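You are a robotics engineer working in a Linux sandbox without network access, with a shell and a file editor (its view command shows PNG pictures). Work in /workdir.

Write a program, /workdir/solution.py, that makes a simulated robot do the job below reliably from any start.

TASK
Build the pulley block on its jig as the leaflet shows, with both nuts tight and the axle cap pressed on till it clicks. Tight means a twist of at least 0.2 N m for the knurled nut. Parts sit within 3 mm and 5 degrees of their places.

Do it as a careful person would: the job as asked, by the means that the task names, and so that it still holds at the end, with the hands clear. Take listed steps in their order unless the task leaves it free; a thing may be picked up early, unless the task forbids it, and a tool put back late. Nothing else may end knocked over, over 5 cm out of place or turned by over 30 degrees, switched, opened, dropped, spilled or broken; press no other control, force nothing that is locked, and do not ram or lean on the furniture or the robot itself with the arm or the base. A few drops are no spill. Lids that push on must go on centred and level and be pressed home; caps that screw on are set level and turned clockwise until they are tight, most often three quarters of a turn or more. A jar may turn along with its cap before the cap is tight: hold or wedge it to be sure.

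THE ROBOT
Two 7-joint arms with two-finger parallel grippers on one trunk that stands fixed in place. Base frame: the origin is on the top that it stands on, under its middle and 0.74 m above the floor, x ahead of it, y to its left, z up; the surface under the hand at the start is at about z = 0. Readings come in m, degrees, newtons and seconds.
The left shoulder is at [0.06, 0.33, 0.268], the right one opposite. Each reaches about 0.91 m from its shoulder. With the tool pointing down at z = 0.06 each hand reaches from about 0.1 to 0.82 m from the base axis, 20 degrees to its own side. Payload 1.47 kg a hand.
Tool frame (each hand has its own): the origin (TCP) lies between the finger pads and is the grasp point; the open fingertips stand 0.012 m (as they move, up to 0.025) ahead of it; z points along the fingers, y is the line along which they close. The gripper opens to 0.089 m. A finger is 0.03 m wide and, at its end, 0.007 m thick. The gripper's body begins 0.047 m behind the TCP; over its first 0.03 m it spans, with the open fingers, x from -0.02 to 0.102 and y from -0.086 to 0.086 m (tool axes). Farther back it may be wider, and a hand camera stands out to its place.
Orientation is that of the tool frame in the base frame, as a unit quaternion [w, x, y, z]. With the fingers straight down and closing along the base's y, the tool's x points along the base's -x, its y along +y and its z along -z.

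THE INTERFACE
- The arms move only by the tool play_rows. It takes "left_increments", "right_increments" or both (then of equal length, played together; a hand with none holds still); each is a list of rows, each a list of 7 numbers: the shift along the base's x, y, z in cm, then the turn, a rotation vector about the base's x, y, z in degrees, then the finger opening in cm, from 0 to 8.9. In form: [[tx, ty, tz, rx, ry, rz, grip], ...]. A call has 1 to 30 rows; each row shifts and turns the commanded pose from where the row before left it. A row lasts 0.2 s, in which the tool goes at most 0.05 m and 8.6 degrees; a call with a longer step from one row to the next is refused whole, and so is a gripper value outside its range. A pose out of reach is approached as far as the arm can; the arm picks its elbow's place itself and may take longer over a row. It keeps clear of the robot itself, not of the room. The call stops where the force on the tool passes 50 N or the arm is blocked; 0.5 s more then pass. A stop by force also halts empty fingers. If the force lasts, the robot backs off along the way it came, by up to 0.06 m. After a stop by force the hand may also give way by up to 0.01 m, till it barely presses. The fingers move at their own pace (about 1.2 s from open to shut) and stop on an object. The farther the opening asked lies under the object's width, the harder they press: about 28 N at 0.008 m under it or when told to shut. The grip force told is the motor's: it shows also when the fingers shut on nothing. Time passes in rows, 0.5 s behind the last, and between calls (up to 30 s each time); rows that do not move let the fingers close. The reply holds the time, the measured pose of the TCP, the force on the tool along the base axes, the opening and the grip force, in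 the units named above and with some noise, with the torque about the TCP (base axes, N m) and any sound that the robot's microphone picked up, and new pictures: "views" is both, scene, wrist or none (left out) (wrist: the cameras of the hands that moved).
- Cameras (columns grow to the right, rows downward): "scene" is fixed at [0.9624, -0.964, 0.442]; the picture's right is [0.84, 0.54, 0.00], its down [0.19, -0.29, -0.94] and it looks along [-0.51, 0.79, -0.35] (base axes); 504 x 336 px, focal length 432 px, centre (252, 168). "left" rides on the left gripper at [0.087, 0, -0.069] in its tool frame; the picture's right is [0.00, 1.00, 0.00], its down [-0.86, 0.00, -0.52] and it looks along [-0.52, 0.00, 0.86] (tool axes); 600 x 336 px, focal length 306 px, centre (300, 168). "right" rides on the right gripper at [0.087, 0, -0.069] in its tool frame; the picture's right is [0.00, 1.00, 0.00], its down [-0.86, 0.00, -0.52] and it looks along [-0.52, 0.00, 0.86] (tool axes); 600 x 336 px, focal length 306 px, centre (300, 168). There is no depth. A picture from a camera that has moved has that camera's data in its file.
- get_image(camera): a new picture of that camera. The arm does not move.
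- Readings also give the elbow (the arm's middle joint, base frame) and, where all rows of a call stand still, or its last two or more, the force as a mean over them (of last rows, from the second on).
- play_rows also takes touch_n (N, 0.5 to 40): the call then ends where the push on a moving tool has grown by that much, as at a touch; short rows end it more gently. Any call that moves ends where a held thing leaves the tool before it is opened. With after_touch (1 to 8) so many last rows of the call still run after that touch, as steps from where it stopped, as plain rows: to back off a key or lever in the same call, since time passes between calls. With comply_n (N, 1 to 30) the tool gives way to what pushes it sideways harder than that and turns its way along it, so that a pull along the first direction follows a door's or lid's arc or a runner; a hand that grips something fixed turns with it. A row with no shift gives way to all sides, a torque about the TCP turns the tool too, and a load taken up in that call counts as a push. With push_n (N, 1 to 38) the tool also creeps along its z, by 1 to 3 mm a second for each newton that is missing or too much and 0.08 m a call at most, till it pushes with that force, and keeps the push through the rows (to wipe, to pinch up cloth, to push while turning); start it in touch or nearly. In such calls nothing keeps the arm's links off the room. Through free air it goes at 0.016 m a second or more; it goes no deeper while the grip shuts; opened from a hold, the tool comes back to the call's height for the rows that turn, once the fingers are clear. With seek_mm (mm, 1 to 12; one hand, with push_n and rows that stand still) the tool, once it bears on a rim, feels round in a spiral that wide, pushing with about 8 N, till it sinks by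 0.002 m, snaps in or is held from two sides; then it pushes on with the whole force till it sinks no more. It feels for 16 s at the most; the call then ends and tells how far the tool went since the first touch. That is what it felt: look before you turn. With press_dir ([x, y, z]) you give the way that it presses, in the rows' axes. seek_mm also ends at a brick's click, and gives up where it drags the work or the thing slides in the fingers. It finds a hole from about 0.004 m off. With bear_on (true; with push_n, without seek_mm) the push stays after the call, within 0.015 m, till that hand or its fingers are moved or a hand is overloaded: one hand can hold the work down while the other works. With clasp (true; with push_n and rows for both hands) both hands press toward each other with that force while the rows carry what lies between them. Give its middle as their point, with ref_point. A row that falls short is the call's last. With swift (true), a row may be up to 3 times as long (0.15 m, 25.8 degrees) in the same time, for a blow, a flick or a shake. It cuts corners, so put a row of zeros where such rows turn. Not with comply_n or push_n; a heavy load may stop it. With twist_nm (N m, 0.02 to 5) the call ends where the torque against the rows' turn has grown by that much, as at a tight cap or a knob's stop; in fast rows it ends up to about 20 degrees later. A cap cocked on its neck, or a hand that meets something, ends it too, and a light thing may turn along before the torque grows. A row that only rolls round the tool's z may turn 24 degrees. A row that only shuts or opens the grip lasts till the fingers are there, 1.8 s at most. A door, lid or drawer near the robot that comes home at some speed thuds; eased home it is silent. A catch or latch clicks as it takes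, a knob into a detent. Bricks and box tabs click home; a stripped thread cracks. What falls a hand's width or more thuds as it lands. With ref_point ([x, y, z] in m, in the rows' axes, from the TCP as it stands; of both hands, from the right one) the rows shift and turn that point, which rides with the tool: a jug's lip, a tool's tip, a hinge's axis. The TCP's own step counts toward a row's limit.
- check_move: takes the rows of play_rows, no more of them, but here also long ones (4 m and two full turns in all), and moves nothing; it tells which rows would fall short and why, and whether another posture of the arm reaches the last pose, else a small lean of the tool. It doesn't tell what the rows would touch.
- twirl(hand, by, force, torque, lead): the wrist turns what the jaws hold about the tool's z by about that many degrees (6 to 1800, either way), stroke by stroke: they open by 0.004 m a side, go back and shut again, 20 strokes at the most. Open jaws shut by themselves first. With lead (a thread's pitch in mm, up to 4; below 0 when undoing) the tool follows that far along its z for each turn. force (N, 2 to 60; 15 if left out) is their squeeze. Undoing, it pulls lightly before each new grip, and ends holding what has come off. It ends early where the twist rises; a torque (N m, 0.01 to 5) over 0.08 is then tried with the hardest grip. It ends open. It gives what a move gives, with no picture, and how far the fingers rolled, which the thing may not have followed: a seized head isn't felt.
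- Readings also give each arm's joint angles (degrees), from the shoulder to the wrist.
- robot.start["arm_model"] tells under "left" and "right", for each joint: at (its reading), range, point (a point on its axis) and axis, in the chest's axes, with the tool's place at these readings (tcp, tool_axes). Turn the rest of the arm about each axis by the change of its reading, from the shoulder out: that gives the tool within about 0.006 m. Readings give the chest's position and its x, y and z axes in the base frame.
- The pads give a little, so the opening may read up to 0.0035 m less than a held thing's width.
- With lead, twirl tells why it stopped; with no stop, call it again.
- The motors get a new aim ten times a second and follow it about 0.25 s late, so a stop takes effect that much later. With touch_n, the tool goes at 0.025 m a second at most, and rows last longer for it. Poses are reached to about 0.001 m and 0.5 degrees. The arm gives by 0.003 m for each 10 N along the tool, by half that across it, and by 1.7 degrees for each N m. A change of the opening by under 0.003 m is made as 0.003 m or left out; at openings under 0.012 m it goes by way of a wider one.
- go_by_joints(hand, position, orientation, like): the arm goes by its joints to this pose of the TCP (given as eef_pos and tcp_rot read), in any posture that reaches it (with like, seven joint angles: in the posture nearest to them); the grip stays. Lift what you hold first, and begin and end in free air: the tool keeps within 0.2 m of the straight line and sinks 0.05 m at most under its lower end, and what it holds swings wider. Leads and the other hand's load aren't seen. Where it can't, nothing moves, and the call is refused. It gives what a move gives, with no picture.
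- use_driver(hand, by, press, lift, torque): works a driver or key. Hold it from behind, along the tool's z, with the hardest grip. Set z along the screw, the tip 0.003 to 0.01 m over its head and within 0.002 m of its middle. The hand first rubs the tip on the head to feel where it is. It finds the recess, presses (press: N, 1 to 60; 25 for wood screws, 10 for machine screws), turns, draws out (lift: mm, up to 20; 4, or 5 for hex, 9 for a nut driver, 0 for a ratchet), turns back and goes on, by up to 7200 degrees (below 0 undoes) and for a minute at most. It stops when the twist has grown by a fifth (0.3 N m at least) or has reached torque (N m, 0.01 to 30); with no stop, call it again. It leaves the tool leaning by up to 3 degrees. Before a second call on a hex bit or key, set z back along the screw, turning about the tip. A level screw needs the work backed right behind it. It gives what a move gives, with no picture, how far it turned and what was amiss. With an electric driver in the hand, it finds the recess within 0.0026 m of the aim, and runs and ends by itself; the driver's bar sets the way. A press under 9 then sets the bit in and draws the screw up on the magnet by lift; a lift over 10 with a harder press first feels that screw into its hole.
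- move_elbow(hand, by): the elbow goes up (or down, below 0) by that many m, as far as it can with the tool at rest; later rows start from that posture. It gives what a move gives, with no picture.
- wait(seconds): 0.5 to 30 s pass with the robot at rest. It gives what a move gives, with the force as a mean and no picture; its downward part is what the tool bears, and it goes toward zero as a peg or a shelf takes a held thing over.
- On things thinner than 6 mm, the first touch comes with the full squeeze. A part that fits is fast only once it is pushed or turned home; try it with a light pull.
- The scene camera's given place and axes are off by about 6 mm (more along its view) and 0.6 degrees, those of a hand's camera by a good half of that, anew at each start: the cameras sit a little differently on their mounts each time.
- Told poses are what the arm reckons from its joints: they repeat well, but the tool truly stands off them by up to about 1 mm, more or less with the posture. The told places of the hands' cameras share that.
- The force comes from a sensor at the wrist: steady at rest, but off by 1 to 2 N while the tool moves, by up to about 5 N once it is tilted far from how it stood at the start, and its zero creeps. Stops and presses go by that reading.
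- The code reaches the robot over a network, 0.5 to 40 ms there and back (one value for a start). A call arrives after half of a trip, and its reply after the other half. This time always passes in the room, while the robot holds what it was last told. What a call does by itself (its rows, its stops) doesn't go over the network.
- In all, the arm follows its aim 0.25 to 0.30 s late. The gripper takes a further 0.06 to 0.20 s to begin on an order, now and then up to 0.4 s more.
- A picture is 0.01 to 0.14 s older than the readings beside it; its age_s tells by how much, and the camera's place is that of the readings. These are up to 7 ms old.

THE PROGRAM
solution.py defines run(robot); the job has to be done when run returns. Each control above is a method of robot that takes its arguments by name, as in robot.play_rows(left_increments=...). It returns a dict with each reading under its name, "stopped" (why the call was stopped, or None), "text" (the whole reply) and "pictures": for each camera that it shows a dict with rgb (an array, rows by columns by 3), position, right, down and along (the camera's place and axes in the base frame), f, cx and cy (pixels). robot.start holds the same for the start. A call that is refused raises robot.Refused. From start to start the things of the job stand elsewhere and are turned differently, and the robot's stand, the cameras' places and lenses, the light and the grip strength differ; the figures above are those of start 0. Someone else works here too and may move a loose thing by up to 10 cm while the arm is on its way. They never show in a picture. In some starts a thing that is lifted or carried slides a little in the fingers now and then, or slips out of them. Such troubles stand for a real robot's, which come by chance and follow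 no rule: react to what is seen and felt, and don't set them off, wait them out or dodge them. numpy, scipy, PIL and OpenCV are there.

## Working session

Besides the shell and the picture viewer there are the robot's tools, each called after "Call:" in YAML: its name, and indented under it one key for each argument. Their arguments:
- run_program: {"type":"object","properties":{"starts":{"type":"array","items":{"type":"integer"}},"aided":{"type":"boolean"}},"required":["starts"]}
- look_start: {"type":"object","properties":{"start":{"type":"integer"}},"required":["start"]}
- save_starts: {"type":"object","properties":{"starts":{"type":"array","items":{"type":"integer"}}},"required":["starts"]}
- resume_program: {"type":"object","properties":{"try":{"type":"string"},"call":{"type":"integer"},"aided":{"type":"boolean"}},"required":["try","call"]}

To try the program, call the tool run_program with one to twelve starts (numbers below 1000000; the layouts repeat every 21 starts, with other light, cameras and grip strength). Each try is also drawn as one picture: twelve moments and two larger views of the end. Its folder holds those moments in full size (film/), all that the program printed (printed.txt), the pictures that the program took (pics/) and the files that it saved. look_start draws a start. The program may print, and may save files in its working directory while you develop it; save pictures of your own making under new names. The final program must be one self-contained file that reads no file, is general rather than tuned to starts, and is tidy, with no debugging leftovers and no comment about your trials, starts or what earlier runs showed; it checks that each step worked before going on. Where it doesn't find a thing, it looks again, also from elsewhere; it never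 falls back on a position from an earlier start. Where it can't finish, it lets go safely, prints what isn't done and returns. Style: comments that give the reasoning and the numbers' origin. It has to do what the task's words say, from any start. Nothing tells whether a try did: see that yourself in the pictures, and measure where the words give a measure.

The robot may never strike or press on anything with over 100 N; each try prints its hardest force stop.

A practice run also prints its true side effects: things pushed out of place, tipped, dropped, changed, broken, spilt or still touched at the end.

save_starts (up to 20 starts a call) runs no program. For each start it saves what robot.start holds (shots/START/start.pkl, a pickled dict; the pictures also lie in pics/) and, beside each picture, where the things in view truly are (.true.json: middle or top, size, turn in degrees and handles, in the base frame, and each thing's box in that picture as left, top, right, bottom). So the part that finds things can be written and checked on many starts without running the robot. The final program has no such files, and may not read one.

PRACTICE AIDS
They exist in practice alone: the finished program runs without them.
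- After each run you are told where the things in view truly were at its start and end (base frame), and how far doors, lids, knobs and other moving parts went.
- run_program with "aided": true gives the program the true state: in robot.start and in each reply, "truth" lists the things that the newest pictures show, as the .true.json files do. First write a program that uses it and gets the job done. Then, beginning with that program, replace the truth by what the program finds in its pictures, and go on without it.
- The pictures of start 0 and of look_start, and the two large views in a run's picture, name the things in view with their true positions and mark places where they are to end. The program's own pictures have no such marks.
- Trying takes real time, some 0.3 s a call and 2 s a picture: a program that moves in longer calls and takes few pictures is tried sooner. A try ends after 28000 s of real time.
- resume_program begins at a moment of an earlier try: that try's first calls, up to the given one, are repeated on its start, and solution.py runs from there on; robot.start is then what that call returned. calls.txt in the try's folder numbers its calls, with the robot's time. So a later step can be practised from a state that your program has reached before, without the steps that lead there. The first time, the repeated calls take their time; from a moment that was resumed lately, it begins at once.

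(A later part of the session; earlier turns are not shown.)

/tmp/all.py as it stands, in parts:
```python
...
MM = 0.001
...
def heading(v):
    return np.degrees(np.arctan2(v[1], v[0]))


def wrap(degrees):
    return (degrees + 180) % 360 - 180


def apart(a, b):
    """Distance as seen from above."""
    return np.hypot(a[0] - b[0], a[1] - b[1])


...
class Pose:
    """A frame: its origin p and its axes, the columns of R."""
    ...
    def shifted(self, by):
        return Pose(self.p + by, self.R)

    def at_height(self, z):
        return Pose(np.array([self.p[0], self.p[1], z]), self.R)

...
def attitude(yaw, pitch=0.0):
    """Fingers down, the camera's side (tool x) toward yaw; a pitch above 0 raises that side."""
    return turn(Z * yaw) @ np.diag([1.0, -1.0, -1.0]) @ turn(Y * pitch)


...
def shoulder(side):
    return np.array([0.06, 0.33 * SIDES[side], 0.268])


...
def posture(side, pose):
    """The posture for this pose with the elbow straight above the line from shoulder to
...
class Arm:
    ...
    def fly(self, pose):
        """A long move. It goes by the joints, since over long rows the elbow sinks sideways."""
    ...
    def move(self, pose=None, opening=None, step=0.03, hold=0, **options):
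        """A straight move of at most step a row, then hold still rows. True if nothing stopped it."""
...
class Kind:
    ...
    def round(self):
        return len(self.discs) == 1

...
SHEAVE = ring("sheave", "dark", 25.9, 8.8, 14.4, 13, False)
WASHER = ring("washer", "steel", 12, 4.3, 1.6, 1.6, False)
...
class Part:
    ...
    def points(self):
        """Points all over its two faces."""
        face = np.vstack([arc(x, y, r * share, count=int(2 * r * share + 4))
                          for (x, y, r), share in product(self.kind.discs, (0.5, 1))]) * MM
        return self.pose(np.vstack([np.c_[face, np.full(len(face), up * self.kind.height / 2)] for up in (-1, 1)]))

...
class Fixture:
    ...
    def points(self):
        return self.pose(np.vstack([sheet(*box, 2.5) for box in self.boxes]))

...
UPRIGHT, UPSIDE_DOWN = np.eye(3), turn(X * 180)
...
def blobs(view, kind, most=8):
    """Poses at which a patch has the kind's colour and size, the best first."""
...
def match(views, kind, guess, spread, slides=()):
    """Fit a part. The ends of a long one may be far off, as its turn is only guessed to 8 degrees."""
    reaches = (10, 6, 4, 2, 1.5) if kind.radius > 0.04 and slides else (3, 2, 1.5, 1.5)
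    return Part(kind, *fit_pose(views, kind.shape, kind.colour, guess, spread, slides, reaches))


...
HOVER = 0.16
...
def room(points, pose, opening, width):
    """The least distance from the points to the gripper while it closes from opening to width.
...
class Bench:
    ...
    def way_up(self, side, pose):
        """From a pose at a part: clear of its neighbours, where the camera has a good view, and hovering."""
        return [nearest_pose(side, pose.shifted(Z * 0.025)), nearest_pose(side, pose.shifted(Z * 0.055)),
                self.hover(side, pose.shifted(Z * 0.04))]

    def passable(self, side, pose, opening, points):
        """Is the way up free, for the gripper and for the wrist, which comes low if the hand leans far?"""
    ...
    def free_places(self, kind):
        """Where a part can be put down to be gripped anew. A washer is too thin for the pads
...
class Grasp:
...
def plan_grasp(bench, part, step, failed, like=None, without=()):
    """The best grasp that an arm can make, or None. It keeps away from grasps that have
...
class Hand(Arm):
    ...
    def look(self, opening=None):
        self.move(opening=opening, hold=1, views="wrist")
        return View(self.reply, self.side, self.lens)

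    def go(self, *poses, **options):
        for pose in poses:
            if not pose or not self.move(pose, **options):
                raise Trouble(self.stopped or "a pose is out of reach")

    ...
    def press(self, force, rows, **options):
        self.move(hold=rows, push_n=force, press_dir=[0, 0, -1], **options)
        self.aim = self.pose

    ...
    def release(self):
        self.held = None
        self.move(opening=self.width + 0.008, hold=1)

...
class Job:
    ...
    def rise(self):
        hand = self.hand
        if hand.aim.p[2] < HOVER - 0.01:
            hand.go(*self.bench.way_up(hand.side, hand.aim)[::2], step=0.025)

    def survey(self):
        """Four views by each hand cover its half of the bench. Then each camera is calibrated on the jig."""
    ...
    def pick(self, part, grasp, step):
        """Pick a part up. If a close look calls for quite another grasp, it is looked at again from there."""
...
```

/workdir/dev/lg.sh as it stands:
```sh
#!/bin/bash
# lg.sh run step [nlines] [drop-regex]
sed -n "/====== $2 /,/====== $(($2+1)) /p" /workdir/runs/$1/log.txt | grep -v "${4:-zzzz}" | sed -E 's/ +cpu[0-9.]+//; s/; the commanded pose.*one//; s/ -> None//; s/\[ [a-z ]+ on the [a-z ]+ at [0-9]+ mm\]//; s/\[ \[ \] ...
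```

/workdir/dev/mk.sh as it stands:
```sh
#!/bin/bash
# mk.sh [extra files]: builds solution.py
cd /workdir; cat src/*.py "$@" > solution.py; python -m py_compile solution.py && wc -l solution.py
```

View /workdir/view/a.png

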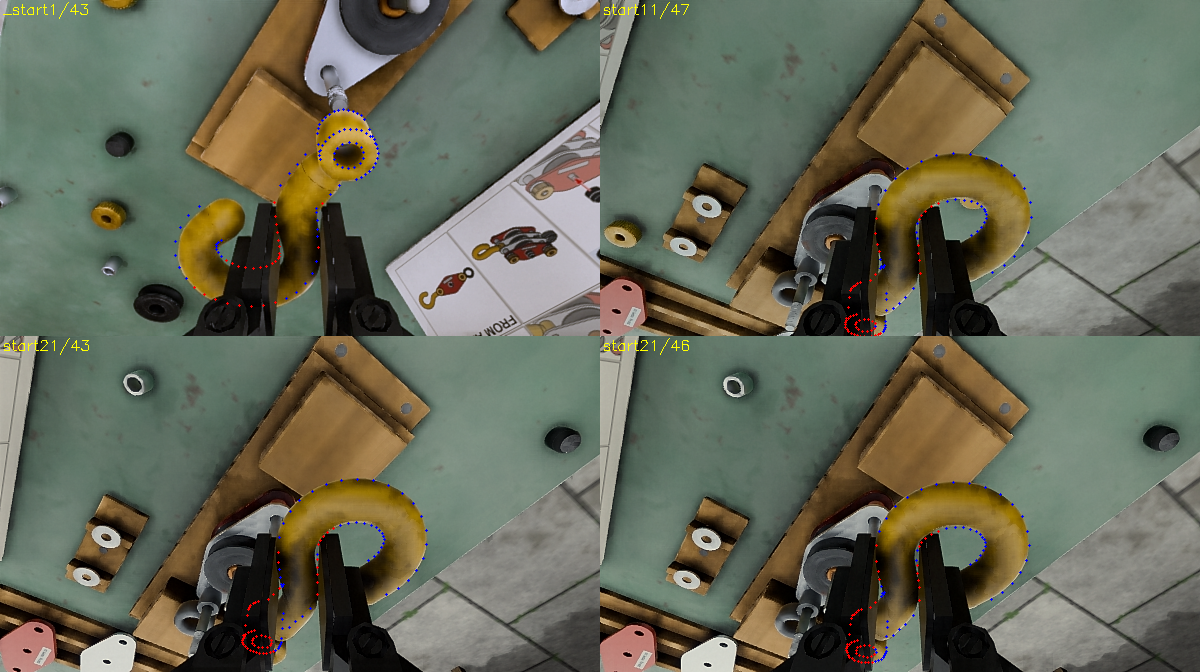

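```bash
cd /workdir; dev/lg.sh 017_start1 16 130 "choose\|recover\|search\|lower" | cut -c1-170
```

```text
[684s c398] ====== 16 washer on the left stud at 86 mm
[684s c398] plan_grasp  -> Gleft(396.6 -70.4 38.4 y-105.0 t156.0)o34 c60
p68 p69 [702s c404] study washer [ 0.397 -0.07   0.016] 0.0250] -> [washer(392.1 -68.1 5.8 y0.0 t0.0)s0.71]
[702s c404] plan_grasp 
[702s c404] attempt  RAISED no way was found to grip the washer
p70 p71 [720s c411] study washer [ 0.397 -0.07   0.   ] 0.2000] -> [washer(392.0 -67.6 5.8 y0.0 t0.0)s0.73]
p72 p73 [726s c415] study washer [0.34 0.   0.  ] 0.2000] -> [washer(392.0 -67.9 5.8 y0.0 t0.0)s0.87]
p74 p75 [734s c419] study washer [0.48 0.   0.  ] 0.2000] -> [washer(391.3 -67.7 5.8 y0.0 t0.0)s0.81]
p76 p77 [741s c423] study washer [ 0.397 -0.07   0.   ] 0.2000] -> [washer(392.0 -68.1 5.8 y0.0 t0.0)s0.84]
p78 p79 [751s c428] study washer [ 0.34 -0.2   0.  ] 0.2000] -> [washer(392.2 -66.9 5.8 y0.0 t0.0)s0.76]
p80 p81 [756s c432] study washer [ 0.48 -0.2   0.  ] 0.2000] -> [washer(391.3 -66.8 5.8 y0.0 t0.0)s0.75]
[756s c432] plan_grasp 
[756s c432] plan_grasp  -> Gleft(391.3 -69.0 33.4 y90.0 t145.0)o32 c67
[756s c432] plan_grasp  -> Gleft(401.2 -52.3 36.1 y-90.0 t180.0)o34 c4
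p82 p83 [784s c438] study washer [ 0.401 -0.052  0.016] 0.0250] -> [washer(392.1 -67.7 5.8 y0.0 t0.0)s0.80]
[784s c438] plan_grasp  -> Gleft(392.1 -69.9 33.4 y90.0 t145.0)o32 c73
p84 p85 [801s c445] study washer [ 0.392 -0.068  0.006] 0.0250] -> [washer(392.2 -67.7 5.8 y0.0 t0.0)s0.85]
[801s c445] plan_grasp  -> Gleft(392.2 -69.9 33.4 y90.0 t145.0)o32 c67
[814s c450] press [ 6 3] (392.8 -69.8 33.9 y89.5 t144.8) w31.2 F[-1.   3.9  6.8] None
[816s c451] press [ 6 3] (392.6 -72.2 34.5 y90.0 t145.4) w18.5 F[-0.4 -0.9  5.2] None
[816s c451] take  RAISED the jaws have not closed on the washer
[816s c451] make_room [ washer(391.3 -66.8 5.8 y0.0 t0.0)s0.75 washer on the left stud at 86 mm] RAISED the jaws have not closed on the washer
[816s c451] attempt  RAISED the jaws have not closed on the washer
p86 p87 [828s c458] study washer [ 0.392 -0.068  0.   ] 0.2000] -> [washer(392.2 -63.3 5.8 y0.0 t0.0)s0.83]
[828s c458] plan_grasp  -> Gright(392.2 -56.3 32.6 y-90.0 t135.0)o32 c72
p88 p89 [847s c464] study washer [ 0.392 -0.063  0.006] 0.0250] -> [washer(392.4 -63.5 7.4 y-0.0 t2.6)s0.91]
[847s c464] plan_grasp  -> Gright(393.1 -56.5 34.2 y-86.0 t135.0)o32 c64
[862s c469] press [ 6 3] (393.3 -57.1 32.4 y-85.8 t134.6) w32.3 F[-1.7 -0.8  5.9] None
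[864s c470] press [ 6 3] (393.6 -55.4 33.3 y-86.3 t135.1) w19.1 F[-0.8  0.2  7.4] None
[864s c470] take  (393.6 -55.4 33.3 y-86.3 t135.1) w19.1 F[-0.8  0.2  7.4] washer(-12.5 0.0 24.1 y-88.6 t137.0)s0.00
[865s c471]    play_rows stopped in row 6 (right hand): the held thing left the tool  [[0.393, -0.0573, 0.0404]]
[865s c471] attempt  RAISED stopped in row 6 (right hand): the held thing left the tool
p90 p91 [876s c477] study washer [ 0.393 -0.057  0.   ] 0.2000] -> [washer(392.0 -68.6 5.8 y0.0 t0.0)s0.83]
[876s c477] plan_grasp  -> Gleft(392.0 -70.8 33.4 y90.0 t145.0)o32 c83
p92 p93 [896s c483] study washer [ 0.392 -0.069  0.006] 0.0250] -> [washer(392.0 -68.4 5.8 y0.0 t0.0)s0.74]
[896s c483] plan_grasp  -> Gleft(392.0 -70.6 33.4 y90.0 t145.0)o32 c76
[908s c488] press [ 6 3] (392.7 -70.9 33.9 y89.7 t144.9) w32.8 F[-1.5  2.9  6.9] None
[910s c489] press [ 6 3] (392.1 -73.1 34.5 y90.0 t145.6) w19.6 F[-1.2 -0.7  6.7] None
[910s c489] take  (392.1 -73.1 34.5 y90.0 t145.6) w19.6 F[-1.2 -0.7  6.7] washer(-12.3 0.0 26.4 y90.0 t145.6)s0.00
[911s c490]    play_rows stopped in row 6 (left hand): the held thing left the tool  [[0.3924, -0.0695, 0.0403]]
[911s c490] attempt  RAISED stopped in row 6 (left hand): the held thing left the tool
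p94 p95 [921s c496] study washer [ 0.392 -0.07   0.   ] 0.2000] -> [washer(391.6 -61.8 5.8 y0.0 t0.0)s0.85]
[921s c496] plan_grasp  -> Gright(391.6 -54.9 32.6 y-90.0 t135.0)o32 c77
p96 p97 [944s c502] study washer [ 0.392 -0.062  0.006] 0.0250] -> [washer(392.0 -62.0 7.6 y0.0 t4.3)s0.89]
[944s c502] plan_grasp  -> Gright(394.4 -52.2 27.9 y-96.2 t176.3)o34 c70
p98 p99 [959s c509] study washer [ 0.392 -0.062  0.008] 0.0250] -> [washer(391.9 -62.1 5.8 y0.0 t0.0)s0.79]
[959s c509] plan_grasp  -> Gright(391.9 -55.1 32.6 y-90.0 t135.0)o32 c73
p100 p101 [974s c516] study washer [ 0.392 -0.062  0.006] 0.0250] -> [washer(392.0 -62.0 5.8 y0.0 t0.0)s0.83]
[974s c516] plan_grasp  -> Gright(392.0 -55.0 32.6 y-90.0 t135.0)o32 c72
[986s c521] press [ 6 3] (391.7 -55.5 32.9 y-89.8 t135.0) w32.3 F[-1.9 -1.   6.1] None
[988s c522] press [ 6 3] (392.3 -53.9 33.5 y-89.8 t135.1) w18.0 F[-0.7  1.2  5.6] None
[988s c522] take  RAISED the jaws have not closed on the washer
[988s c522] attempt  RAISED the jaws have not closed on the washer
p102 p103 [999s c528] study washer [ 0.392 -0.062  0.   ] 0.2000] -> [washer(391.3 -68.5 5.8 y0.0 t0.0)s0.81 washer(479.8 3.1 88.8 y0.0 t0.0)s0.62]
[999s c528] plan_grasp  -> Gleft(391.3 -70.7 33.4 y90.0 t145.0)o32 c91
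p104 p105 [1018s c534] study washer [ 0.391 -0.068  0.006] 0.0250] -> [washer(391.4 -68.4 5.8 y0.0 t0.0)s0.85]
[1018s c534] plan_grasp  -> Gleft(391.4 -70.6 33.4 y90.0 t145.0)o32 c84
[1031s c539] press [ 6 3] (391.7 -70.7 33.9 y89.9 t145.0) w31.9 F[-1.8  3.   6.8] None
[1033s c540] press [ 6 3] (391.3 -72.6 35.1 y89.7 t145.2) w20.5 F[-1.3 -0.6  6. ] None
[1033s c540] take  (391.3 -72.6 35.1 y89.7 t145.2) w20.5 F[-1.3 -0.6  6. ] washer(-13.2 0.0 26.5 y89.8 t145.2)s0.00
[1034s c541]    play_rows stopped in row 4 (left hand): the held thing left the tool  [[0.3922, -0.0694, 0.0388]]
[1034s c541] attempt  RAISED stopped in row 4 (left hand): the held thing left the tool
p106 p107 [1044s c547] study washer [ 0.392 -0.069  0.   ] 0.2000] -> [washer(391.4 -64.7 5.8 y0.0 t0.0)s0.81]
[1044s c547] plan_grasp  -> Gleft(391.4 -66.9 33.4 y90.0 t145.0)o32 c90
p108 p109 [1062s c552] study washer [ 0.391 -0.065  0.006] 0.0250] -> [washer(391.6 -64.9 5.8 y0.0 t0.0)s0.88]
[1062s c552] plan_grasp  -> Gleft(391.6 -67.2 33.4 y90.0 t145.0)o32 c88
[1074s c557] press [ 6 3] (392.3 -67.1 33.9 y90.0 t145.0) w31.9 F[-1.   2.5  6.7] None
[1076s c558] press [ 6 3] (391.4 -67.7 34.3 y90.1 t144.9) w22.4 F[-2.1  1.8  6.7] None
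[1076s c558] take  (391.4 -67.7 34.3 y90.1 t144.9) w22.4 F[-2.1  1.8  6.7] washer(-14.1 0.0 24.9 y90.1 t144.9)s0.00
[1077s c559]    play_rows stopped in row 4 (left hand): the held thing left the tool  [[0.3914, -0.0666, 0.0365]]
[1077s c559] attempt  RAISED stopped in row 4 (left hand): the held thing left the tool
p110 p111 [1087s c565] study washer [ 0.391 -0.067  0.   ] 0.2000] -> [washer(389.3 -64.0 5.8 y0.0 t0.0)s0.82]
[1087s c565] plan_grasp  -> Gright(389.3 -57.0 32.6 y-90.0 t135.0)o32 c85
p112 p113 [1106s c571] study washer [ 0.389 -0.064  0.006] 0.0250] -> [washer(389.6 -64.3 5.8 y0.0 t0.0)s0.86]
[1106s c571] plan_grasp  -> Gright(389.6 -57.3 32.6 y-90.0 t135.0)o32 c81
[1119s c576] press [ 6 3] (389.8 -57.0 33.0 y-89.8 t135.0) w32.3 F[-2.1 -1.2  7.6] None
[1121s c577] press [ 6 3] (390.8 -56.6 33.4 y-90.0 t135.0) w22.4 F[-0.5  0.3  4.8] None
[1121s c577] take  (390.8 -56.6 33.4 y-90.0 t135.0) w22.4 F[-0.5  0.3  4.8] washer(-14.1 0.0 24.9 y-90.0 t135.0)s0.00
[1126s c580] plan_rest [ right washer(-14.1 0.0 24.9 y-90.0 t135.0)s0.00 0.0224 (388.2 -58.9 158.2 y-90.0 t135.0)] -> (382.6 -93.3 43.4 y90.0 t135.0)
[1126s c580] set_down [] RAISED it found no way there; nothing moved
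[1126s c580] attempt  RAISED it found no way there; nothing moved
[1126s c580] plan_rest [ right washer(-14.1 0.0 24.9 y-90.0 t135.0)s0.00 0.0224 (388.2 -58.9 158.2 y-90.0 t135.0)] -> (382.6 -93.3 43.4 y90.0 t135.0)
[1126s c580] set_down [] RAISED it found no way there; nothing moved
[1126s c580] plan_rest [ right washer(-14.1 0.0 24.9 y-90.0 t135.0)s0.00 0.0224 (388.2 -58.9 158.2 y-90.0 t135.0)] -> (382.6 -93.3 43.4 y90.0 t135.0)
[1126s c580] set_down [] RAISED it found no way there; nothing moved
[1126s c580] plan_rest [ right washer(-14.1 0.0 24.9 y-90.0 t135.0)s0.00 0.0224 (388.2 -58.9 158.2 y-90.0 t135.0)] -> (382.6 -93.3 43.4 y90.0 t135.0)
[1126s c580] set_down [] RAISED it found no way there; nothing moved
[1130s c581]    go_by_joints stopped (right hand): the held thing left the tool  [[0.3813, -0.0195, 0.1504]]
[1130s c581] attempt  RAISED stopped (right hand): the held thing left the tool
p114 p115 [1137s c585] study washer [ 0.381 -0.02   0.   ] 0.2000] -> [washer(309.7 -104.5 0.8 y0.0 t0.0)s0.79]
[1137s c585] plan_grasp  -> Gright(311.9 -104.5 28.4 y180.0 t145.0)o32 c69
p116 p117 [1148s c590] study washer [ 0.31  -0.104  0.001] 0.0250] -> [washer(310.1 -103.8 0.8 y0.0 t0.0)s0.91]
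[1148s c590] plan_grasp  -> Gright(312.3 -103.8 28.4 y180.0 t145.0)o32 c64
[1157s c596] press [ 6 3] (313.2 -103.2 30.8 y179.8 t145.0) w31.9 F[1.8 0.7 3.4] None
[1159s c597]    play_rows stopped in row 4 (right hand): the held thing left the tool  [[0.3126, -0.1032, 0.0312]]
[1159s c597] press [ 6 3] (312.6 -103.2 31.2 y180.0 t145.0) w17.2 F[-0.3  0.7  1.8] None
[1159s c597] take  RAISED the jaws have not closed on the washer
[1159s c597] attempt  RAISED the jaws have not closed on the washer
p118 p119 [1169s c603] study washer [ 0.31  -0.104  0.   ] 0.2000] -> [washer(309.9 -103.9 0.8 y0.0 t0.0)s0.87]
[1169s c603] plan_grasp  -> Gright(319.9 -109.6 26.0 y150.0 t125.0)o32 c71
p120 p121 [1181s c608] study washer [ 0.31  -0.104  0.001] 0.0250] -> []
[1181s c608] attempt  RAISED the washer is not where it was seen
p122 p123 [1190s c614] study washer [ 0.31  -0.104  0.   ] 0.2000] -> [washer(309.9 -103.8 0.8 y0.0 t0.0)s0.86]
[1190s c614] plan_grasp  -> Gright(311.7 -110.6 27.6 y105.0 t135.0)o32 c73
p124 p125 [1202s c619] study washer [ 0.31  -0.104  0.001] 0.0250] -> [washer(309.9 -103.8 0.8 y0.0 t0.0)s0.88]
[1202s c619] plan_grasp  -> Gright(311.8 -110.6 27.6 y105.0 t135.0)o32 c70
[1210s c625] take  RAISED a finger has met something
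[1210s c625] attempt  RAISED a finger has met something
```

```bash
cd /workdir; dev/lg.sh 017_start14 16 40 "choose\|recover\|search\|lower" | cut -c1-170;  dev/lg.sh 017_start7 16 40 "choose\|recover\|search\|lower" | cut -c1-170; dev/lg.sh 017_start7 13 40 "recover\|search" | cut -c1-170; dev/lg.sh 017_start19 4 16 "recover\|search" | cut -c1-170
```

```text
[724s c434] ====== 16 washer on the left stud at 86 mm
[724s c434] plan_grasp  -> Gleft(379.6 46.0 36.1 y-90.0 t180.0)o34 c53
p76 p77 [734s c439] study washer [0.38  0.056 0.016] 0.0250] -> [washer(374.2 54.4 5.8 y0.0 t0.0)s0.86]
[734s c439] plan_grasp  -> Gleft(374.8 56.6 33.4 y-105.0 t145.0)o32 c78
p78 p79 [749s c446] study washer [0.374 0.054 0.006] 0.0250] -> [washer(374.3 54.4 5.8 y0.0 t0.0)s0.87]
[749s c446] plan_grasp  -> Gleft(374.8 56.6 33.4 y-105.0 t145.0)o32 c77
[764s c451] press [ 6 3] (376.1 56.1 33.2 y-105.1 t144.8) w31.9 F[ 0.  -0.7  6.1] None
[765s c452] press [ 6 3] (375.2 56.5 34.0 y-105.1 t145.1) w22.3 F[-1.2  0.9  5.1] None
[765s c452] take  (375.2 56.5 34.0 y-105.1 t145.1) w22.3 F[-1.2  0.9  5.1] washer(-14.3 0.0 24.4 y-102.5 t145.1)s0.00
[771s c455] plan_rest [ left washer(-14.3 0.0 24.4 y-102.5 t145.1)s0.00 0.0223 (374.9 56.2 158.2 y-105.0 t145.1)] -> (411.2 -94.0 47.0 y-105.0 t145.1)
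[781s c463] set_down []
[781s c463] attempt 
[781s c463] plan_grasp  -> Gright(410.9 -96.0 39.3 y0.0 t180.0)o34 c2
p80 p81 [793s c469] study washer [ 0.411 -0.096  0.019] 0.0250] -> [washer(410.3 -96.3 18.8 y0.0 t0.0)s0.82]
[793s c469] plan_grasp  -> Gright(410.3 -96.3 39.1 y0.0 t180.0)o34 c1
[800s c474] take  (410.7 -96.0 40.2 y-0.0 t179.7) w24.0 F[ 0.3  0.9 -0.1] washer(-0.5 0.0 21.4 y0.0 t179.7)s0.00
p82 [806s c479] inspect  (480.3 198.5 160.1 y89.8 t179.9) w23.2 F[ 0.4  0.7 -0.4] washer(-0.5 0.0 19.6 y0.0 t179.7)s0.86
[811s c482] thread [ (479.9 198.4 110.5 y90.0 t179.7) 0.0140] -> 0.0003 (480.1 199.0 110.8 y89.8 t179.8) w23.2 F[-0.7 -0.4  2.7] washer(-0.5 0.0 19.6 y0.0 t179.7)s0.86
[814s c484] attempt  -> True
[814s c484] ====== 17 nut on the right stud at 88 mm
[789s c464] ====== 16 washer on the left stud at 86 mm
[789s c464] plan_grasp  -> Gright(378.6 -161.3 36.1 y90.0 t180.0)o34 c46
p84 p85 [796s c469] study washer [ 0.379 -0.171  0.016] 0.0250] -> [washer(376.6 -171.8 10.6 y0.5 t23.9)s0.90]
[796s c469] plan_grasp  -> Gright(375.5 -161.9 30.9 y96.4 t180.0)o34 c54
[805s c474] take  (375.6 -161.9 31.3 y96.2 t179.9) w23.7 F[-0.3 -0.3  0.2] washer(-10.0 0.0 20.7 y95.6 t156.2)s0.00
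[808s c477] plan_rest [ right washer(-10.0 0.0 20.7 y95.6 t156.2)s0.00 0.0237 (374.9 -162.5 160.8 y96.2 t179.9)] -> (381.7 -186.3 38.8 y165.0 t156.2)
[820s c485] set_down []
[820s c485] attempt 
[820s c485] plan_grasp  -> Gright(382.4 -186.2 36.0 y0.0 t180.0)o34 c2
p86 p87 [831s c490] study washer [ 0.382 -0.186  0.016] 0.0250] -> [washer(381.6 -186.1 15.8 y0.0 t0.0)s0.84]
[831s c490] plan_grasp  -> Gright(381.6 -186.1 36.1 y0.0 t180.0)o34 c1
[838s c495] take  (382.2 -186.1 36.8 y0.1 t179.9) w22.0 F[-0.1 -0.4  0.3] washer(-0.7 0.0 21.0 y0.1 t179.9)s0.00
p88 [844s c500] inspect  (480.0 -2.0 160.4 y90.0 t179.8) w22.0 F[-0.2 -0.6 -0.1] washer(-0.7 0.0 20.7 y0.1 t179.9)s0.78
[849s c503] thread [ (479.3 -1.7 111.5 y90.1 t179.9) 0.0140] -> -0.0010 (479.7 -1.8 110.5 y90.0 t179.8) w22.0 F[-1.  -0.9  2.5] washer(-0.7 0.0 20.7 y0.1 t179.9)s0.78
[851s c505] attempt  -> True
[851s c505] ====== 17 nut on the right stud at 88 mm
[599s c342] ====== 13 spacer on the left stud at 66 mm
[599s c342] choose  -> spacer(200.1 245.7 8.0 y-0.1 t0.0)s0.35
[599s c342] plan_grasp  -> Gleft(209.1 248.1 29.0 y14.9 t156.0)o26 c35
p61 p62 [607s c347] study spacer [0.2   0.246 0.008] 0.0250] -> []
[607s c347] attempt  RAISED the spacer is not where it was seen
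p63 p64 [617s c354] study spacer [0.2   0.246 0.   ] 0.2000] -> [spacer(282.3 187.8 6.8 y83.0 t90.0)s0.43 spacer(199.8 246.0 8.0 y0.0 t0.0)s0.30]
[617s c354] choose  -> spacer(199.8 246.0 8.0 y0.0 t0.0)s0.30
[617s c354] plan_grasp  -> Gleft(208.8 248.4 29.0 y15.0 t156.0)o26 c43
p65 p66 [626s c359] study spacer [0.2   0.246 0.008] 0.0250] -> [spacer(199.8 246.9 8.0 y0.0 t0.0)s0.37]
[626s c359] plan_grasp  -> Gleft(208.8 249.3 29.0 y15.0 t156.0)o26 c42
[630s c362] lower  -> 0.0185 (208.7 249.2 53.8 y15.0 t156.0) w25.6 F[0.4 0.5 0.1] None
[630s c362] take  RAISED a finger has met something
[630s c362] attempt  RAISED a finger has met something
p67 p68 [638s c368] study spacer [0.2   0.246 0.   ] 0.2000] -> [spacer(199.8 246.1 8.0 y0.0 t0.0)s0.40 spacer(277.6 186.7 6.8 y59.9 t90.0)s0.34]
[638s c368] choose  -> spacer(199.8 246.1 8.0 y0.0 t0.0)s0.40
[638s c368] plan_grasp  -> Gleft(200.0 246.1 33.1 y180.0 t156.0)o26 c46
p69 p70 [651s c373] study spacer [0.2   0.246 0.008] 0.0250] -> []
[651s c373] attempt  RAISED the spacer is not where it was seen
p71 p72 [662s c379] study spacer [0.2   0.246 0.   ] 0.2000] -> [spacer(199.8 246.0 8.0 y0.0 t0.0)s0.33]
[662s c379] choose  -> spacer(199.8 246.0 8.0 y0.0 t0.0)s0.33
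[662s c379] plan_grasp  -> Gleft(208.8 248.4 29.0 y15.0 t156.0)o26 c51
p73 p74 [670s c384] study spacer [0.2   0.246 0.008] 0.0250] -> [spacer(200.0 246.8 8.0 y0.0 t0.0)s0.37]
[670s c384] plan_grasp  -> Gleft(209.0 249.2 29.0 y15.0 t156.0)o26 c50
[675s c387] lower  -> 0.0004 (208.9 249.0 35.7 y15.2 t156.0) w25.6 F[0.8 1.8 1. ] None
[679s c390] take  (209.0 249.0 29.0 y15.1 t156.1) w13.6 F[0.3 0.8 0.4] spacer(-0.0 0.0 23.0 y16.3 t156.1)s0.00
[683s c393] plan_rest [ left spacer(-0.0 0.0 23.0 y16.3 t156.1)s0.00 0.0136 (332.0 182.6 159.4 y15.0 t155.7)] -> (369.3 180.0 29.0 y0.0 t156.1)
[694s c401] set_down []
[694s c401] attempt 
[694s c401] choose  -> spacer(359.8 180.0 8.1 y0.0 t0.0)s0.40
[694s c401] plan_grasp  -> Gleft(359.8 180.0 31.1 y-30.0 t180.0)o26 c0
p75 p76 [701s c406] study spacer [0.36  0.18  0.008] 0.0250] -> [spacer(359.7 179.4 8.0 y0.0 t0.0)s0.71]
[701s c406] plan_grasp  -> Gleft(359.7 179.4 31.0 y-30.0 t180.0)o26 c0
[705s c409] lower  -> 0.0002 (360.0 179.4 37.2 y-30.3 t179.8) w26.0 F[0.1 0.9 0.1] None
[708s c411] take  (359.8 179.4 30.9 y-30.3 t179.8) w13.2 F[0.1 0.7 0.2] spacer(-0.1 0.0 22.9 y-30.3 t179.8)s0.00
p77 [714s c416] inspect  (480.2 -2.9 159.7 y-90.0 t179.8) w13.2 F[ 0.   1.3 -0.3] spacer(-0.1 0.0 22.5 y-30.3 t179.8)s0.39
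[717s c418] lower  -> -0.0001 (480.1 -2.9 129.4 y-90.0 t179.8) w13.2 F[ 0.1  1.3 -0.2] spacer(-0.1 0.0 22.5 y-30.3 t179.8)s0.39
[721s c420] lower  -> 0.0022 (480.4 -2.7 96.7 y-90.0 t179.8) w13.2 F[-0.3  1.2  0.8] spacer(-0.1 0.0 22.5 y-30.3 t179.8)s0.39
[721s c420] thread [ (480.1 -2.8 96.5 y-90.0 t179.8) 0.0380] -> 0.0002 (480.4 -2.7 96.7 y-90.0 t179.8) w13.2 F[-0.3  1.2  0.8] spacer(-0.1 0.0 22.5 y-30.3 t179.8)s0.39
[724s c422] attempt  -> True
[724s c422] ====== 14 outer cheek on the axle at 82 mm
[216s c118] ====== 4 divider on the axle at 44 mm
[216s c118] choose  -> divider(540.8 -236.1 19.5 y86.2 t0.0)s0.93
[216s c118] plan_grasp  -> Gright(540.8 -236.1 35.3 y86.2 t180.0)o67 c7
p28 p29 [228s c124] study divider [ 0.541 -0.236  0.02 ] 0.0250] -> [divider(541.0 -236.4 19.5 y86.0 t0.0)s0.89]
[228s c124] plan_grasp  -> Gright(541.0 -236.4 35.3 y86.0 t180.0)o67 c4
[231s c127] lower  -> 0.0001 (541.1 -236.7 42.9 y86.2 t180.0) w66.6 F[ 0.2 -0.3 -0.4] None
[237s c130] take  (541.0 -236.8 39.7 y86.2 t180.0) w58.1 F[ 0.4 -0.4  0.2] divider(0.4 0.0 20.2 y0.2 t180.0)s0.00
[241s c134]    go_by_joints stopped (right hand): the held thing left the tool  [[0.5345, -0.1137, 0.1618]]
[241s c134]    heard thud
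[241s c134] attempt  RAISED stopped (right hand): the held thing left the tool
p30 p31 [250s c139] study divider [ 0.534 -0.114  0.   ] 0.2000] -> [divider(550.8 -99.1 12.9 y91.9 t26.0)s0.88 divider(451.8 -205.4 17.5 y91.5 t2.4)s0.70]
[250s c139] choose  -> divider(550.8 -99.1 12.9 y91.9 t26.0)s0.88
[250s c139] plan_grasp 
[250s c139] plan_grasp 
[250s c139] plan_grasp 
[250s c139] plan_grasp 
```

```bash
cd /workdir; for r in 009 010 011 012 013; do echo == $r; cut -c1-210 runs/${r}_start5/printed.txt | head -32; done; cat dev/exp11.py
```

```text
== 009
jig [0.48 0.05 0.  ] ['bronze bush', 'divider plate', 'flat washer', 'iron sheave', 'load hook', 'outer cheek', 'rope eye', 'steel spacer']
    T ('flat washer', [0.382, -0.068, 0.006], 92.0, 0)
    T ('flat washer', [0.382, -0.068, 0.006], 92.0, 0)
Traceback (most recent call last):
  File "solution.py", line 235, in run
    looks(R,P3(c[0],c[1],.045,-150),'washer',.05)
    ~~~~~^^^^^^^^^^^^^^^^^^^^^^^^^^^^^^^^^^^^^^^^
  File "solution.py", line 213, in looks
    a.fly(hover(a,G))
    ~~~~~^^^^^^^^^^^^
  File "solution.py", line 156, in fly
    like = posture(self.side, pose)
  File "solution.py", line 112, in posture
    sign, along = SIDES[side], pose.R[:, 2]
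                               ^^^^^^
AttributeError: 'NoneType' object has no attribute 'R'
== 010
    T ('flat washer', [0.382, -0.068, 0.006], 92.0, 0)
    T ('flat washer', [0.382, -0.068, 0.006], 92.0, 0)
rail shut t 85.4 [391.2 -23.8  36. ] F [-0.2  0.   0.2] w 0.024 26.8   
 up t 87.8 [391.1 -24.5  55.7] F [ 0.   0.  -0.2] w 0.024 26.5   
    T ('flat washer', [0.382, -0.068, 0.006], 92.0, 0)
   spot [ 0.4 -0.5  0. ]
flat 0.02 2 touch t 104.4 [ 400.3 -500.2   24.9] F [-0.3  0.1  0.4] w 0.0316 0.0 ose now lies on the row's line, as far along   
 push t 105.8 [ 400.4 -500.2   24.8] F [ 1.3 -0.4  2.1] w 0.032 0.4   
flat 0.02 2 shut t 107.8 [ 399.8 -500.2   27. ] F [-0.4  0.1  1.1] w 0.0184 0.0 ng left the tool; the commanded pose is now t  
 up t 110.2 [ 400.3 -500.4   47. ] F [-0.1  0.  -0.1] w 0.0189 0.1   
    T ('flat washer', [0.382, -0.068, 0.006], 92.0, 0)
   spot [ 0.3999 -0.5     0.    ]
flat 0 2 touch t 120.5 [ 399.8 -500.1   24.8] F [-0.2  0.1  0.4] w 0.0316 0.1 ose now lies on the row's line, as far along   
 push t 121.9 [ 399.9 -500.1   24.8] F [-0.9  0.6  2.6] w 0.0316 0.1   
flat 0 2 shut t 124.0 [ 400.4 -500.    26.2] F [ 0.  -0.1  0.8] w 0.0 21.0   
 up t 125.9 [ 400.1 -499.9   36.9] F [0.  0.  0.1] w 0.0 20.2   
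    T ('flat washer', [0.382, -0.068, 0.006], 92.0, 0)
   spot [ 0.3996 -0.5001  0.    ]
flat 0.02 8 touch t 131.4 [ 399.9 -499.7   24.8] F [0.  0.1 0.4] w 0.032 0.1 ose now lies on the row's line, as far along   
 push t 132.8 [ 399.9 -499.8   24.7] F [-1.4  0.9  7. ] w 0.032 0.3   
flat 0.02 8 shut t 135.0 [ 400.8 -500.3   25.1] F [-1.2  0.4  7.1] w 0.0236 12.0   
 up t 137.0 [ 399.1 -499.2   36.9] F [ 0.1 -0.2 -0.2] w 0.0184 0.1   
    T ('flat washer', [0.382, -0.068, 0.006], 92.0, 0)
   spot [ 0.3998 -0.5001  0.    ]
flat 0 8 touch t 147.9 [ 399.  -499.8   24.7] F [0.2 0.  0.3] w 0.0325 0.2 ose now lies on the row's line, as far along   
 push t 149.3 [ 399.  -499.9   24.7] F [-2.9  1.5  8.1] w 0.0325 1.0   
flat 0 8 shut t 151.5 [ 399.9 -500.3   25.2] F [-1.9  0.9  7.9] w 0.0236 26.9   
 up t 153.3 [ 399.  -499.6   29.8] F [ 0.1  0.  -0.2] w 0.0 22.4   
    T ('flat washer', [0.382, -0.068, 0.006], 92.0, 0)
   spot [ 0.4    -0.5002  0.    ]
flat 0.016 16 touch t 158.7 [ 400.1 -500.4   24.7] F [ 0.2 -0.1  0.3] w 0.032 0.1 ose now lies on the row's line, as far along   
 push t 160.1 [ 400.1 -500.8   24.5] F [-7.   1.4 15.7] w 0.0328 1.5   
== 011
   spot [ 0.4 -0.5  0. ]
0 36 0.022 touch 0.1 -0.5 shut 0.024 36.8 7.5 [ 2.1 -0.7  0.2] up 0.0207 0.1 5.1 True
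   spot [ 0.3995 -0.4999  0.    ]
0 36 0.016 touch 0.0 -0.5 shut 0.0236 35.0 25.5 [ 2.9 -1.   0. ] up 0.0156 0.1 2.3 True
   spot [ 0.401  -0.4963  0.    ]
4 30 0.021 touch 0.0 -0.8 shut 0.018 3.9 0.1 [ 2.4 -1.6  1.6] up 0.0213 0.0 23.9 False
   spot [ 0.4007 -0.4972  0.    ]
15 12 0.021 touch -0.1 -0.4 shut 0.0231 11.7 4.7 [ 2.  -1.7 -0.1] up 0.0207 0.2 4.5 True
   spot [ 0.3991 -0.4975  0.    ]
Traceback (most recent call last):
  File "solution.py", line 230, in run
    if pitch>=20:a.fly(G.shifted(Z*.08))
                 ~~~~~^^^^^^^^^^^^^^^^^^
  File "solution.py", line 158, in fly
    raise Trouble("a pose is out of reach")
<run_path>.Trouble: a pose is out of reach
== 012
   spot [ 0.4 -0.5  0. ]
30 8 0.021 touch -0.2 -0.3 shut 0.0219 7.6 4.3 [ 1.7 -0.7  0.1] up 0.0219 4.6 21.3 False
   spot [ 0.3992 -0.499   0.    ]
45 8 0.021 touch -0.1 -0.2 shut 0.0219 8.1 2.7 [ 1.3 -1.4  0.1] up 0.0219 2.7 21.9 False
   spot [ 0.3987 -0.4972  0.    ]
45 25 0.021 touch -0.1 -0.6 shut 0.0219 27.0 3.0 [ 2.1 -1.5  0. ] up 0.0219 3.3 15.2 False
   spot [ 0.3983 -0.496   0.    ]
45 4 0.022 touch -0.1 -0.2 shut 0.0219 3.1 0.6 [ 0.4 -1.1  0.1] up 0.0219 0.9 23.4 False
   spot [ 0.3979 -0.4955  0.    ]
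58 8 0.021 touch 0.0 -0.1 shut 0.0219 6.0 4.9 [ 0.8 -1.   0. ] up 0.0219 5.4 21.9 False
   spot [ 0.3978 -0.495   0.    ]
58 4 0.022 touch -0.3 -0.4 shut 0.0219 4.1 0.9 [ 0.6 -1.1 -0.1] up 0.0219 0.3 22.8 False
   spot [ 0.3975 -0.4942  0.    ]
== 013
   spot [ 0.4 -0.5  0. ]
30 6 0.018 touch -0.2 -0.3 shut 0.0219 5.0 12.0 [ 0.8 -0.7  0.1] up 0.0219 12.5 22.3 False
   full 0.0219
   later 0.0219
   spot [ 0.3987 -0.4983  0.    ]
30 6 0.018 touch -0.2 -0.3 shut 0.0219 5.2 12.5 [ 1.4 -1.1 -0.1] up 0.0219 12.3 22.7 False
   full 0.0
   later 0.0
   spot [ 0.3942 -0.4981  0.    ]
21 6 0.018 touch 0.1 -0.0 shut 0.018 4.9 1.2 [ 1.6 -0.9  1.7] up 0.0177 0.0 5.8 True
   spot [ 0.3944 -0.4977  0.    ]
19.9 6 0.018 touch -0.3 -0.4 shut 0.0219 4.8 13.8 [ 1.8 -0.2  0.2] up 0.0156 0.1 2.1 True
   spot [ 0.3929 -0.4978  0.    ]
10 6 0.018 touch -0.4 -0.5 shut 0.0207 6.8 10.6 [ 2.  -0.4  1.2] up 0.016 0.1 2.1 True
   spot [ 0.3927 -0.5001  0.    ]
45 3 0 touch 0.1 0.0 shut 0.0 3.3 20.7 [ 0.3 -0.5  1.3] up 0.0 21.7 7.2 True
   spot [ 0.3916 -0.4962  0.    ]
30 6 0.018 touch -0.2 -0.3 shut 0.0196 6.6 4.9 [ 0.9 -0.1  0.9] up 0.0172 0.1 7.0 True
   spot [ 0.3924 -0.4962  0.    ]

def spot(a):
    p=a.reply['pictures'][a.side];g=p['rgb'].min(2).astype(np.uint8);m=(g>cv2.medianBlur(g,151).astype(int)+30).astype(np.uint8);m[:,:240]=0;m[:,360:]=0
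    v,u=np.nonzero(m);uv=np.array([u.mean(),v.mean()]);r=p['along']+p['right']*(uv[0]-300)/p['f']+p['down']*(uv[1]-168)/p['f'];c=p['position']-r*p['position'][2]/r[2]
    if not OFF: OFF.append(np.array([.4,-.5,0])-c)
    print('   spot',(c+OFF[0]).round(4));return c+OFF[0]
OFF=[]

def run(robot):
    a=Arm(robot,'right');a.opening=.032;home=P3(.4,-.5,.075,0);a.move(home);shot(a,'x');c=spot(a)
    for pitch,dx,push,ask in((30,.015,6,.018),(30,.012,6,.018),(21,.015,6,.018),(19.9,.015,6,.018),(10,.015,6,.018),(45,.015,3,0),(30,.018,6,.018)):
        R=attitude(0,-pitch if pitch<20 else pitch) if pitch<20 else attitude(110,pitch);sg=1 if pitch<20 else -1
        G=Pose(c-R@[sg*dx,0,.025]+Z*(.015-dx)*np.sin(np.radians(pitch)),R).shifted(R[:,2]*[1,1,0]*.0015)
        if pitch>=20:a.fly(G.shifted(Z*.08))
        a.move(G.shifted(Z*.03),.032);a.move(G.shifted(Z*.005));a.move(G.shifted(-Z*.004),step=.001,touch_n=2);z=a.pose.p[2]-G.p[2]
        a.move(push_n=push,hold=4,press_dir=[0,0,-1]);z1=a.pose.p[2]-G.p[2];a.move(opening=ask,push_n=push,hold=3,press_dir=[0,0,-1]);w=a.width;f=a.force[2];gf=a.reply['right_grip_force'];e=(a.pose.p-G.p)*1000;a.aim=a.pose
        a.move(a.pose.shifted(Z*.025),step=.002)
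        print(pitch,push,ask,'touch',round(z*1e3,1),round(z1*1e3,1),'shut',w,f,gf,e.round(1),'up',a.width,a.reply['right_grip_force'],round((a.pose.p[2]-G.p[2])*1e3,1),bool(a.stopped))
        if not a.stopped and a.width>.0205:
            shot(a,'held');a.move(opening=0,hold=2);print('   full',a.width);shot(a,'held');a.move(hold=10);print('   later',a.width);a.move(G.shifted(Z*.004));a.move(G.shifted(-Z*.012),step=.001,touch_n=2)
        a.move(opening=.032);a.move(a.aim.shifted(Z*.06));a.fly(home);shot(a,'laid');c=spot(a)
```

```bash
cd /workdir; cat > dev/x_wash.py <<'E'
import random, json
def _run(robot):
    job = Job(robot); job.survey(); B = job.bench
    rnd = random.Random(int(np.asarray(robot.start['pictures']['scene']['rgb']).sum()))
    part = max([p for p in B.loose if p.kind is WASHER], key=lambda p: -(plan_grasp(B, p, None, []) or Grasp(0,0,0,999)).cost)
    job.pick(part, plan_grasp(B, part, None, []), None); h = job.hand
    pts = np.vstack([B.fixed] + [p.points() for p in B.loose])
    c = max([p for p in B.free_places(SHEAVE) if .36 < apart(p, shoulder(h.side)) < .5], key=lambda p: min(apart(pts.T, p).min(), .12) + .02 * rnd.random())
    P = Pose(c + Z * .026, attitude(0)); h.fly(P.at_height(HOVER)); h.go(P); h.release(); h.go(P.at_height(HOVER))
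    out = open('res.txt', 'w')
    def where(c):
        v = h.look(0.04)
        ps = [match([v], WASHER, Pose(v.camera.p + (g.p - v.camera.p) * (v.camera.p[2] - .0008) / (v.camera.p[2] - g.p[2]), UPRIGHT), [10, 10, 0, 0, 0, 0], (12, 4)) for g in blobs(v, WASHER, 3) + [Pose(c + Z * .0008, UPRIGHT)]]
        p = max([p for p in ps if apart(p.pose.p, c) < .05], key=lambda p: p.score); return p.pose.p * [1, 1, 0], p.score
    pitches = [30, 40, 50, 60]; rnd.shuffle(pitches)
    for pitch in pitches:
        yaws = list(range(0, 360, 15)); rnd.shuffle(yaws)
        def G(yaw, off):
            R = attitude(yaw, pitch); return Pose(c - R @ [-.015, 0, .0251] - attitude(yaw)[:, 0] * off * MM, R)
        yaw = next((y for y in yaws if all(posture(h.side, G(y, o)) and B.passable(h.side, G(y, o).shifted(Z * MM), .04, B.points(c)) and room(B.points(c), G(y, o).shifted(Z * MM), .04, .02) > .01 for o in (-15, 15))), None)
        if yaw is None: continue
        try:
            h.fly(Pose(c + Z * HOVER, attitude(heading(c - shoulder(h.side))))); h.fly(B.way_up(h.side, G(yaw, 0))[2])
            for k in range(10):
                h.go(G(yaw, 0).shifted(Z * .04), opening=.04); c, sc = where(c)
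                off, push, ask = rnd.uniform(-5.5, 2.5), rnd.choice([0, 2, 4, 7]), rnd.choice([.020, .018])
                g = G(yaw, off); fw = attitude(yaw)[:, 0]
                now = lambda: [round(float((c - h.pose([-.015, 0, .0251])) @ fw / MM), 1), round(float(h.pose([-.015, 0, .0251])[2] / MM), 1)]
                h.go(g.shifted(Z * .004), opening=.031); h.move(g.shifted(-Z * .004), step=.001, touch_n=2)
                if push:
                    h.press(push, 3); a = now(); h.press(push, 3, opening=ask)
                else:
                    a = now(); h.move(g.at_height(h.pose.p[2] - .0003), opening=.031); h.move(opening=ask)
                b, w, fz = now(), h.width, h.force[2]; down = h.pose
                ok = h.move(down.shifted(Z * .016), step=.002) and h.move(down.shifted(Z * .016 + X * .03)) and h.move(down.shifted(Z * .016))
                print(json.dumps(dict(side=h.side, pitch=pitch, yaw=round(wrap(yaw - heading(c - shoulder(h.side)))), off=round(off, 1), push=push, ask=ask, a=a, b=b, w=w, fz=fz, w2=h.width, ok=bool(ok and h.width > .021), sc=round(sc, 2))), file=out, flush=True)
                if h.width > .021: h.move(down.shifted(Z * .0015))
                h.move(opening=.034)
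        except (Trouble, robot.Refused) as e: print(pitch, e)
        job.rise()
E
dev/mk.sh dev/wrap.py dev/x_wash.py
```

```text
1586 solution.py
```

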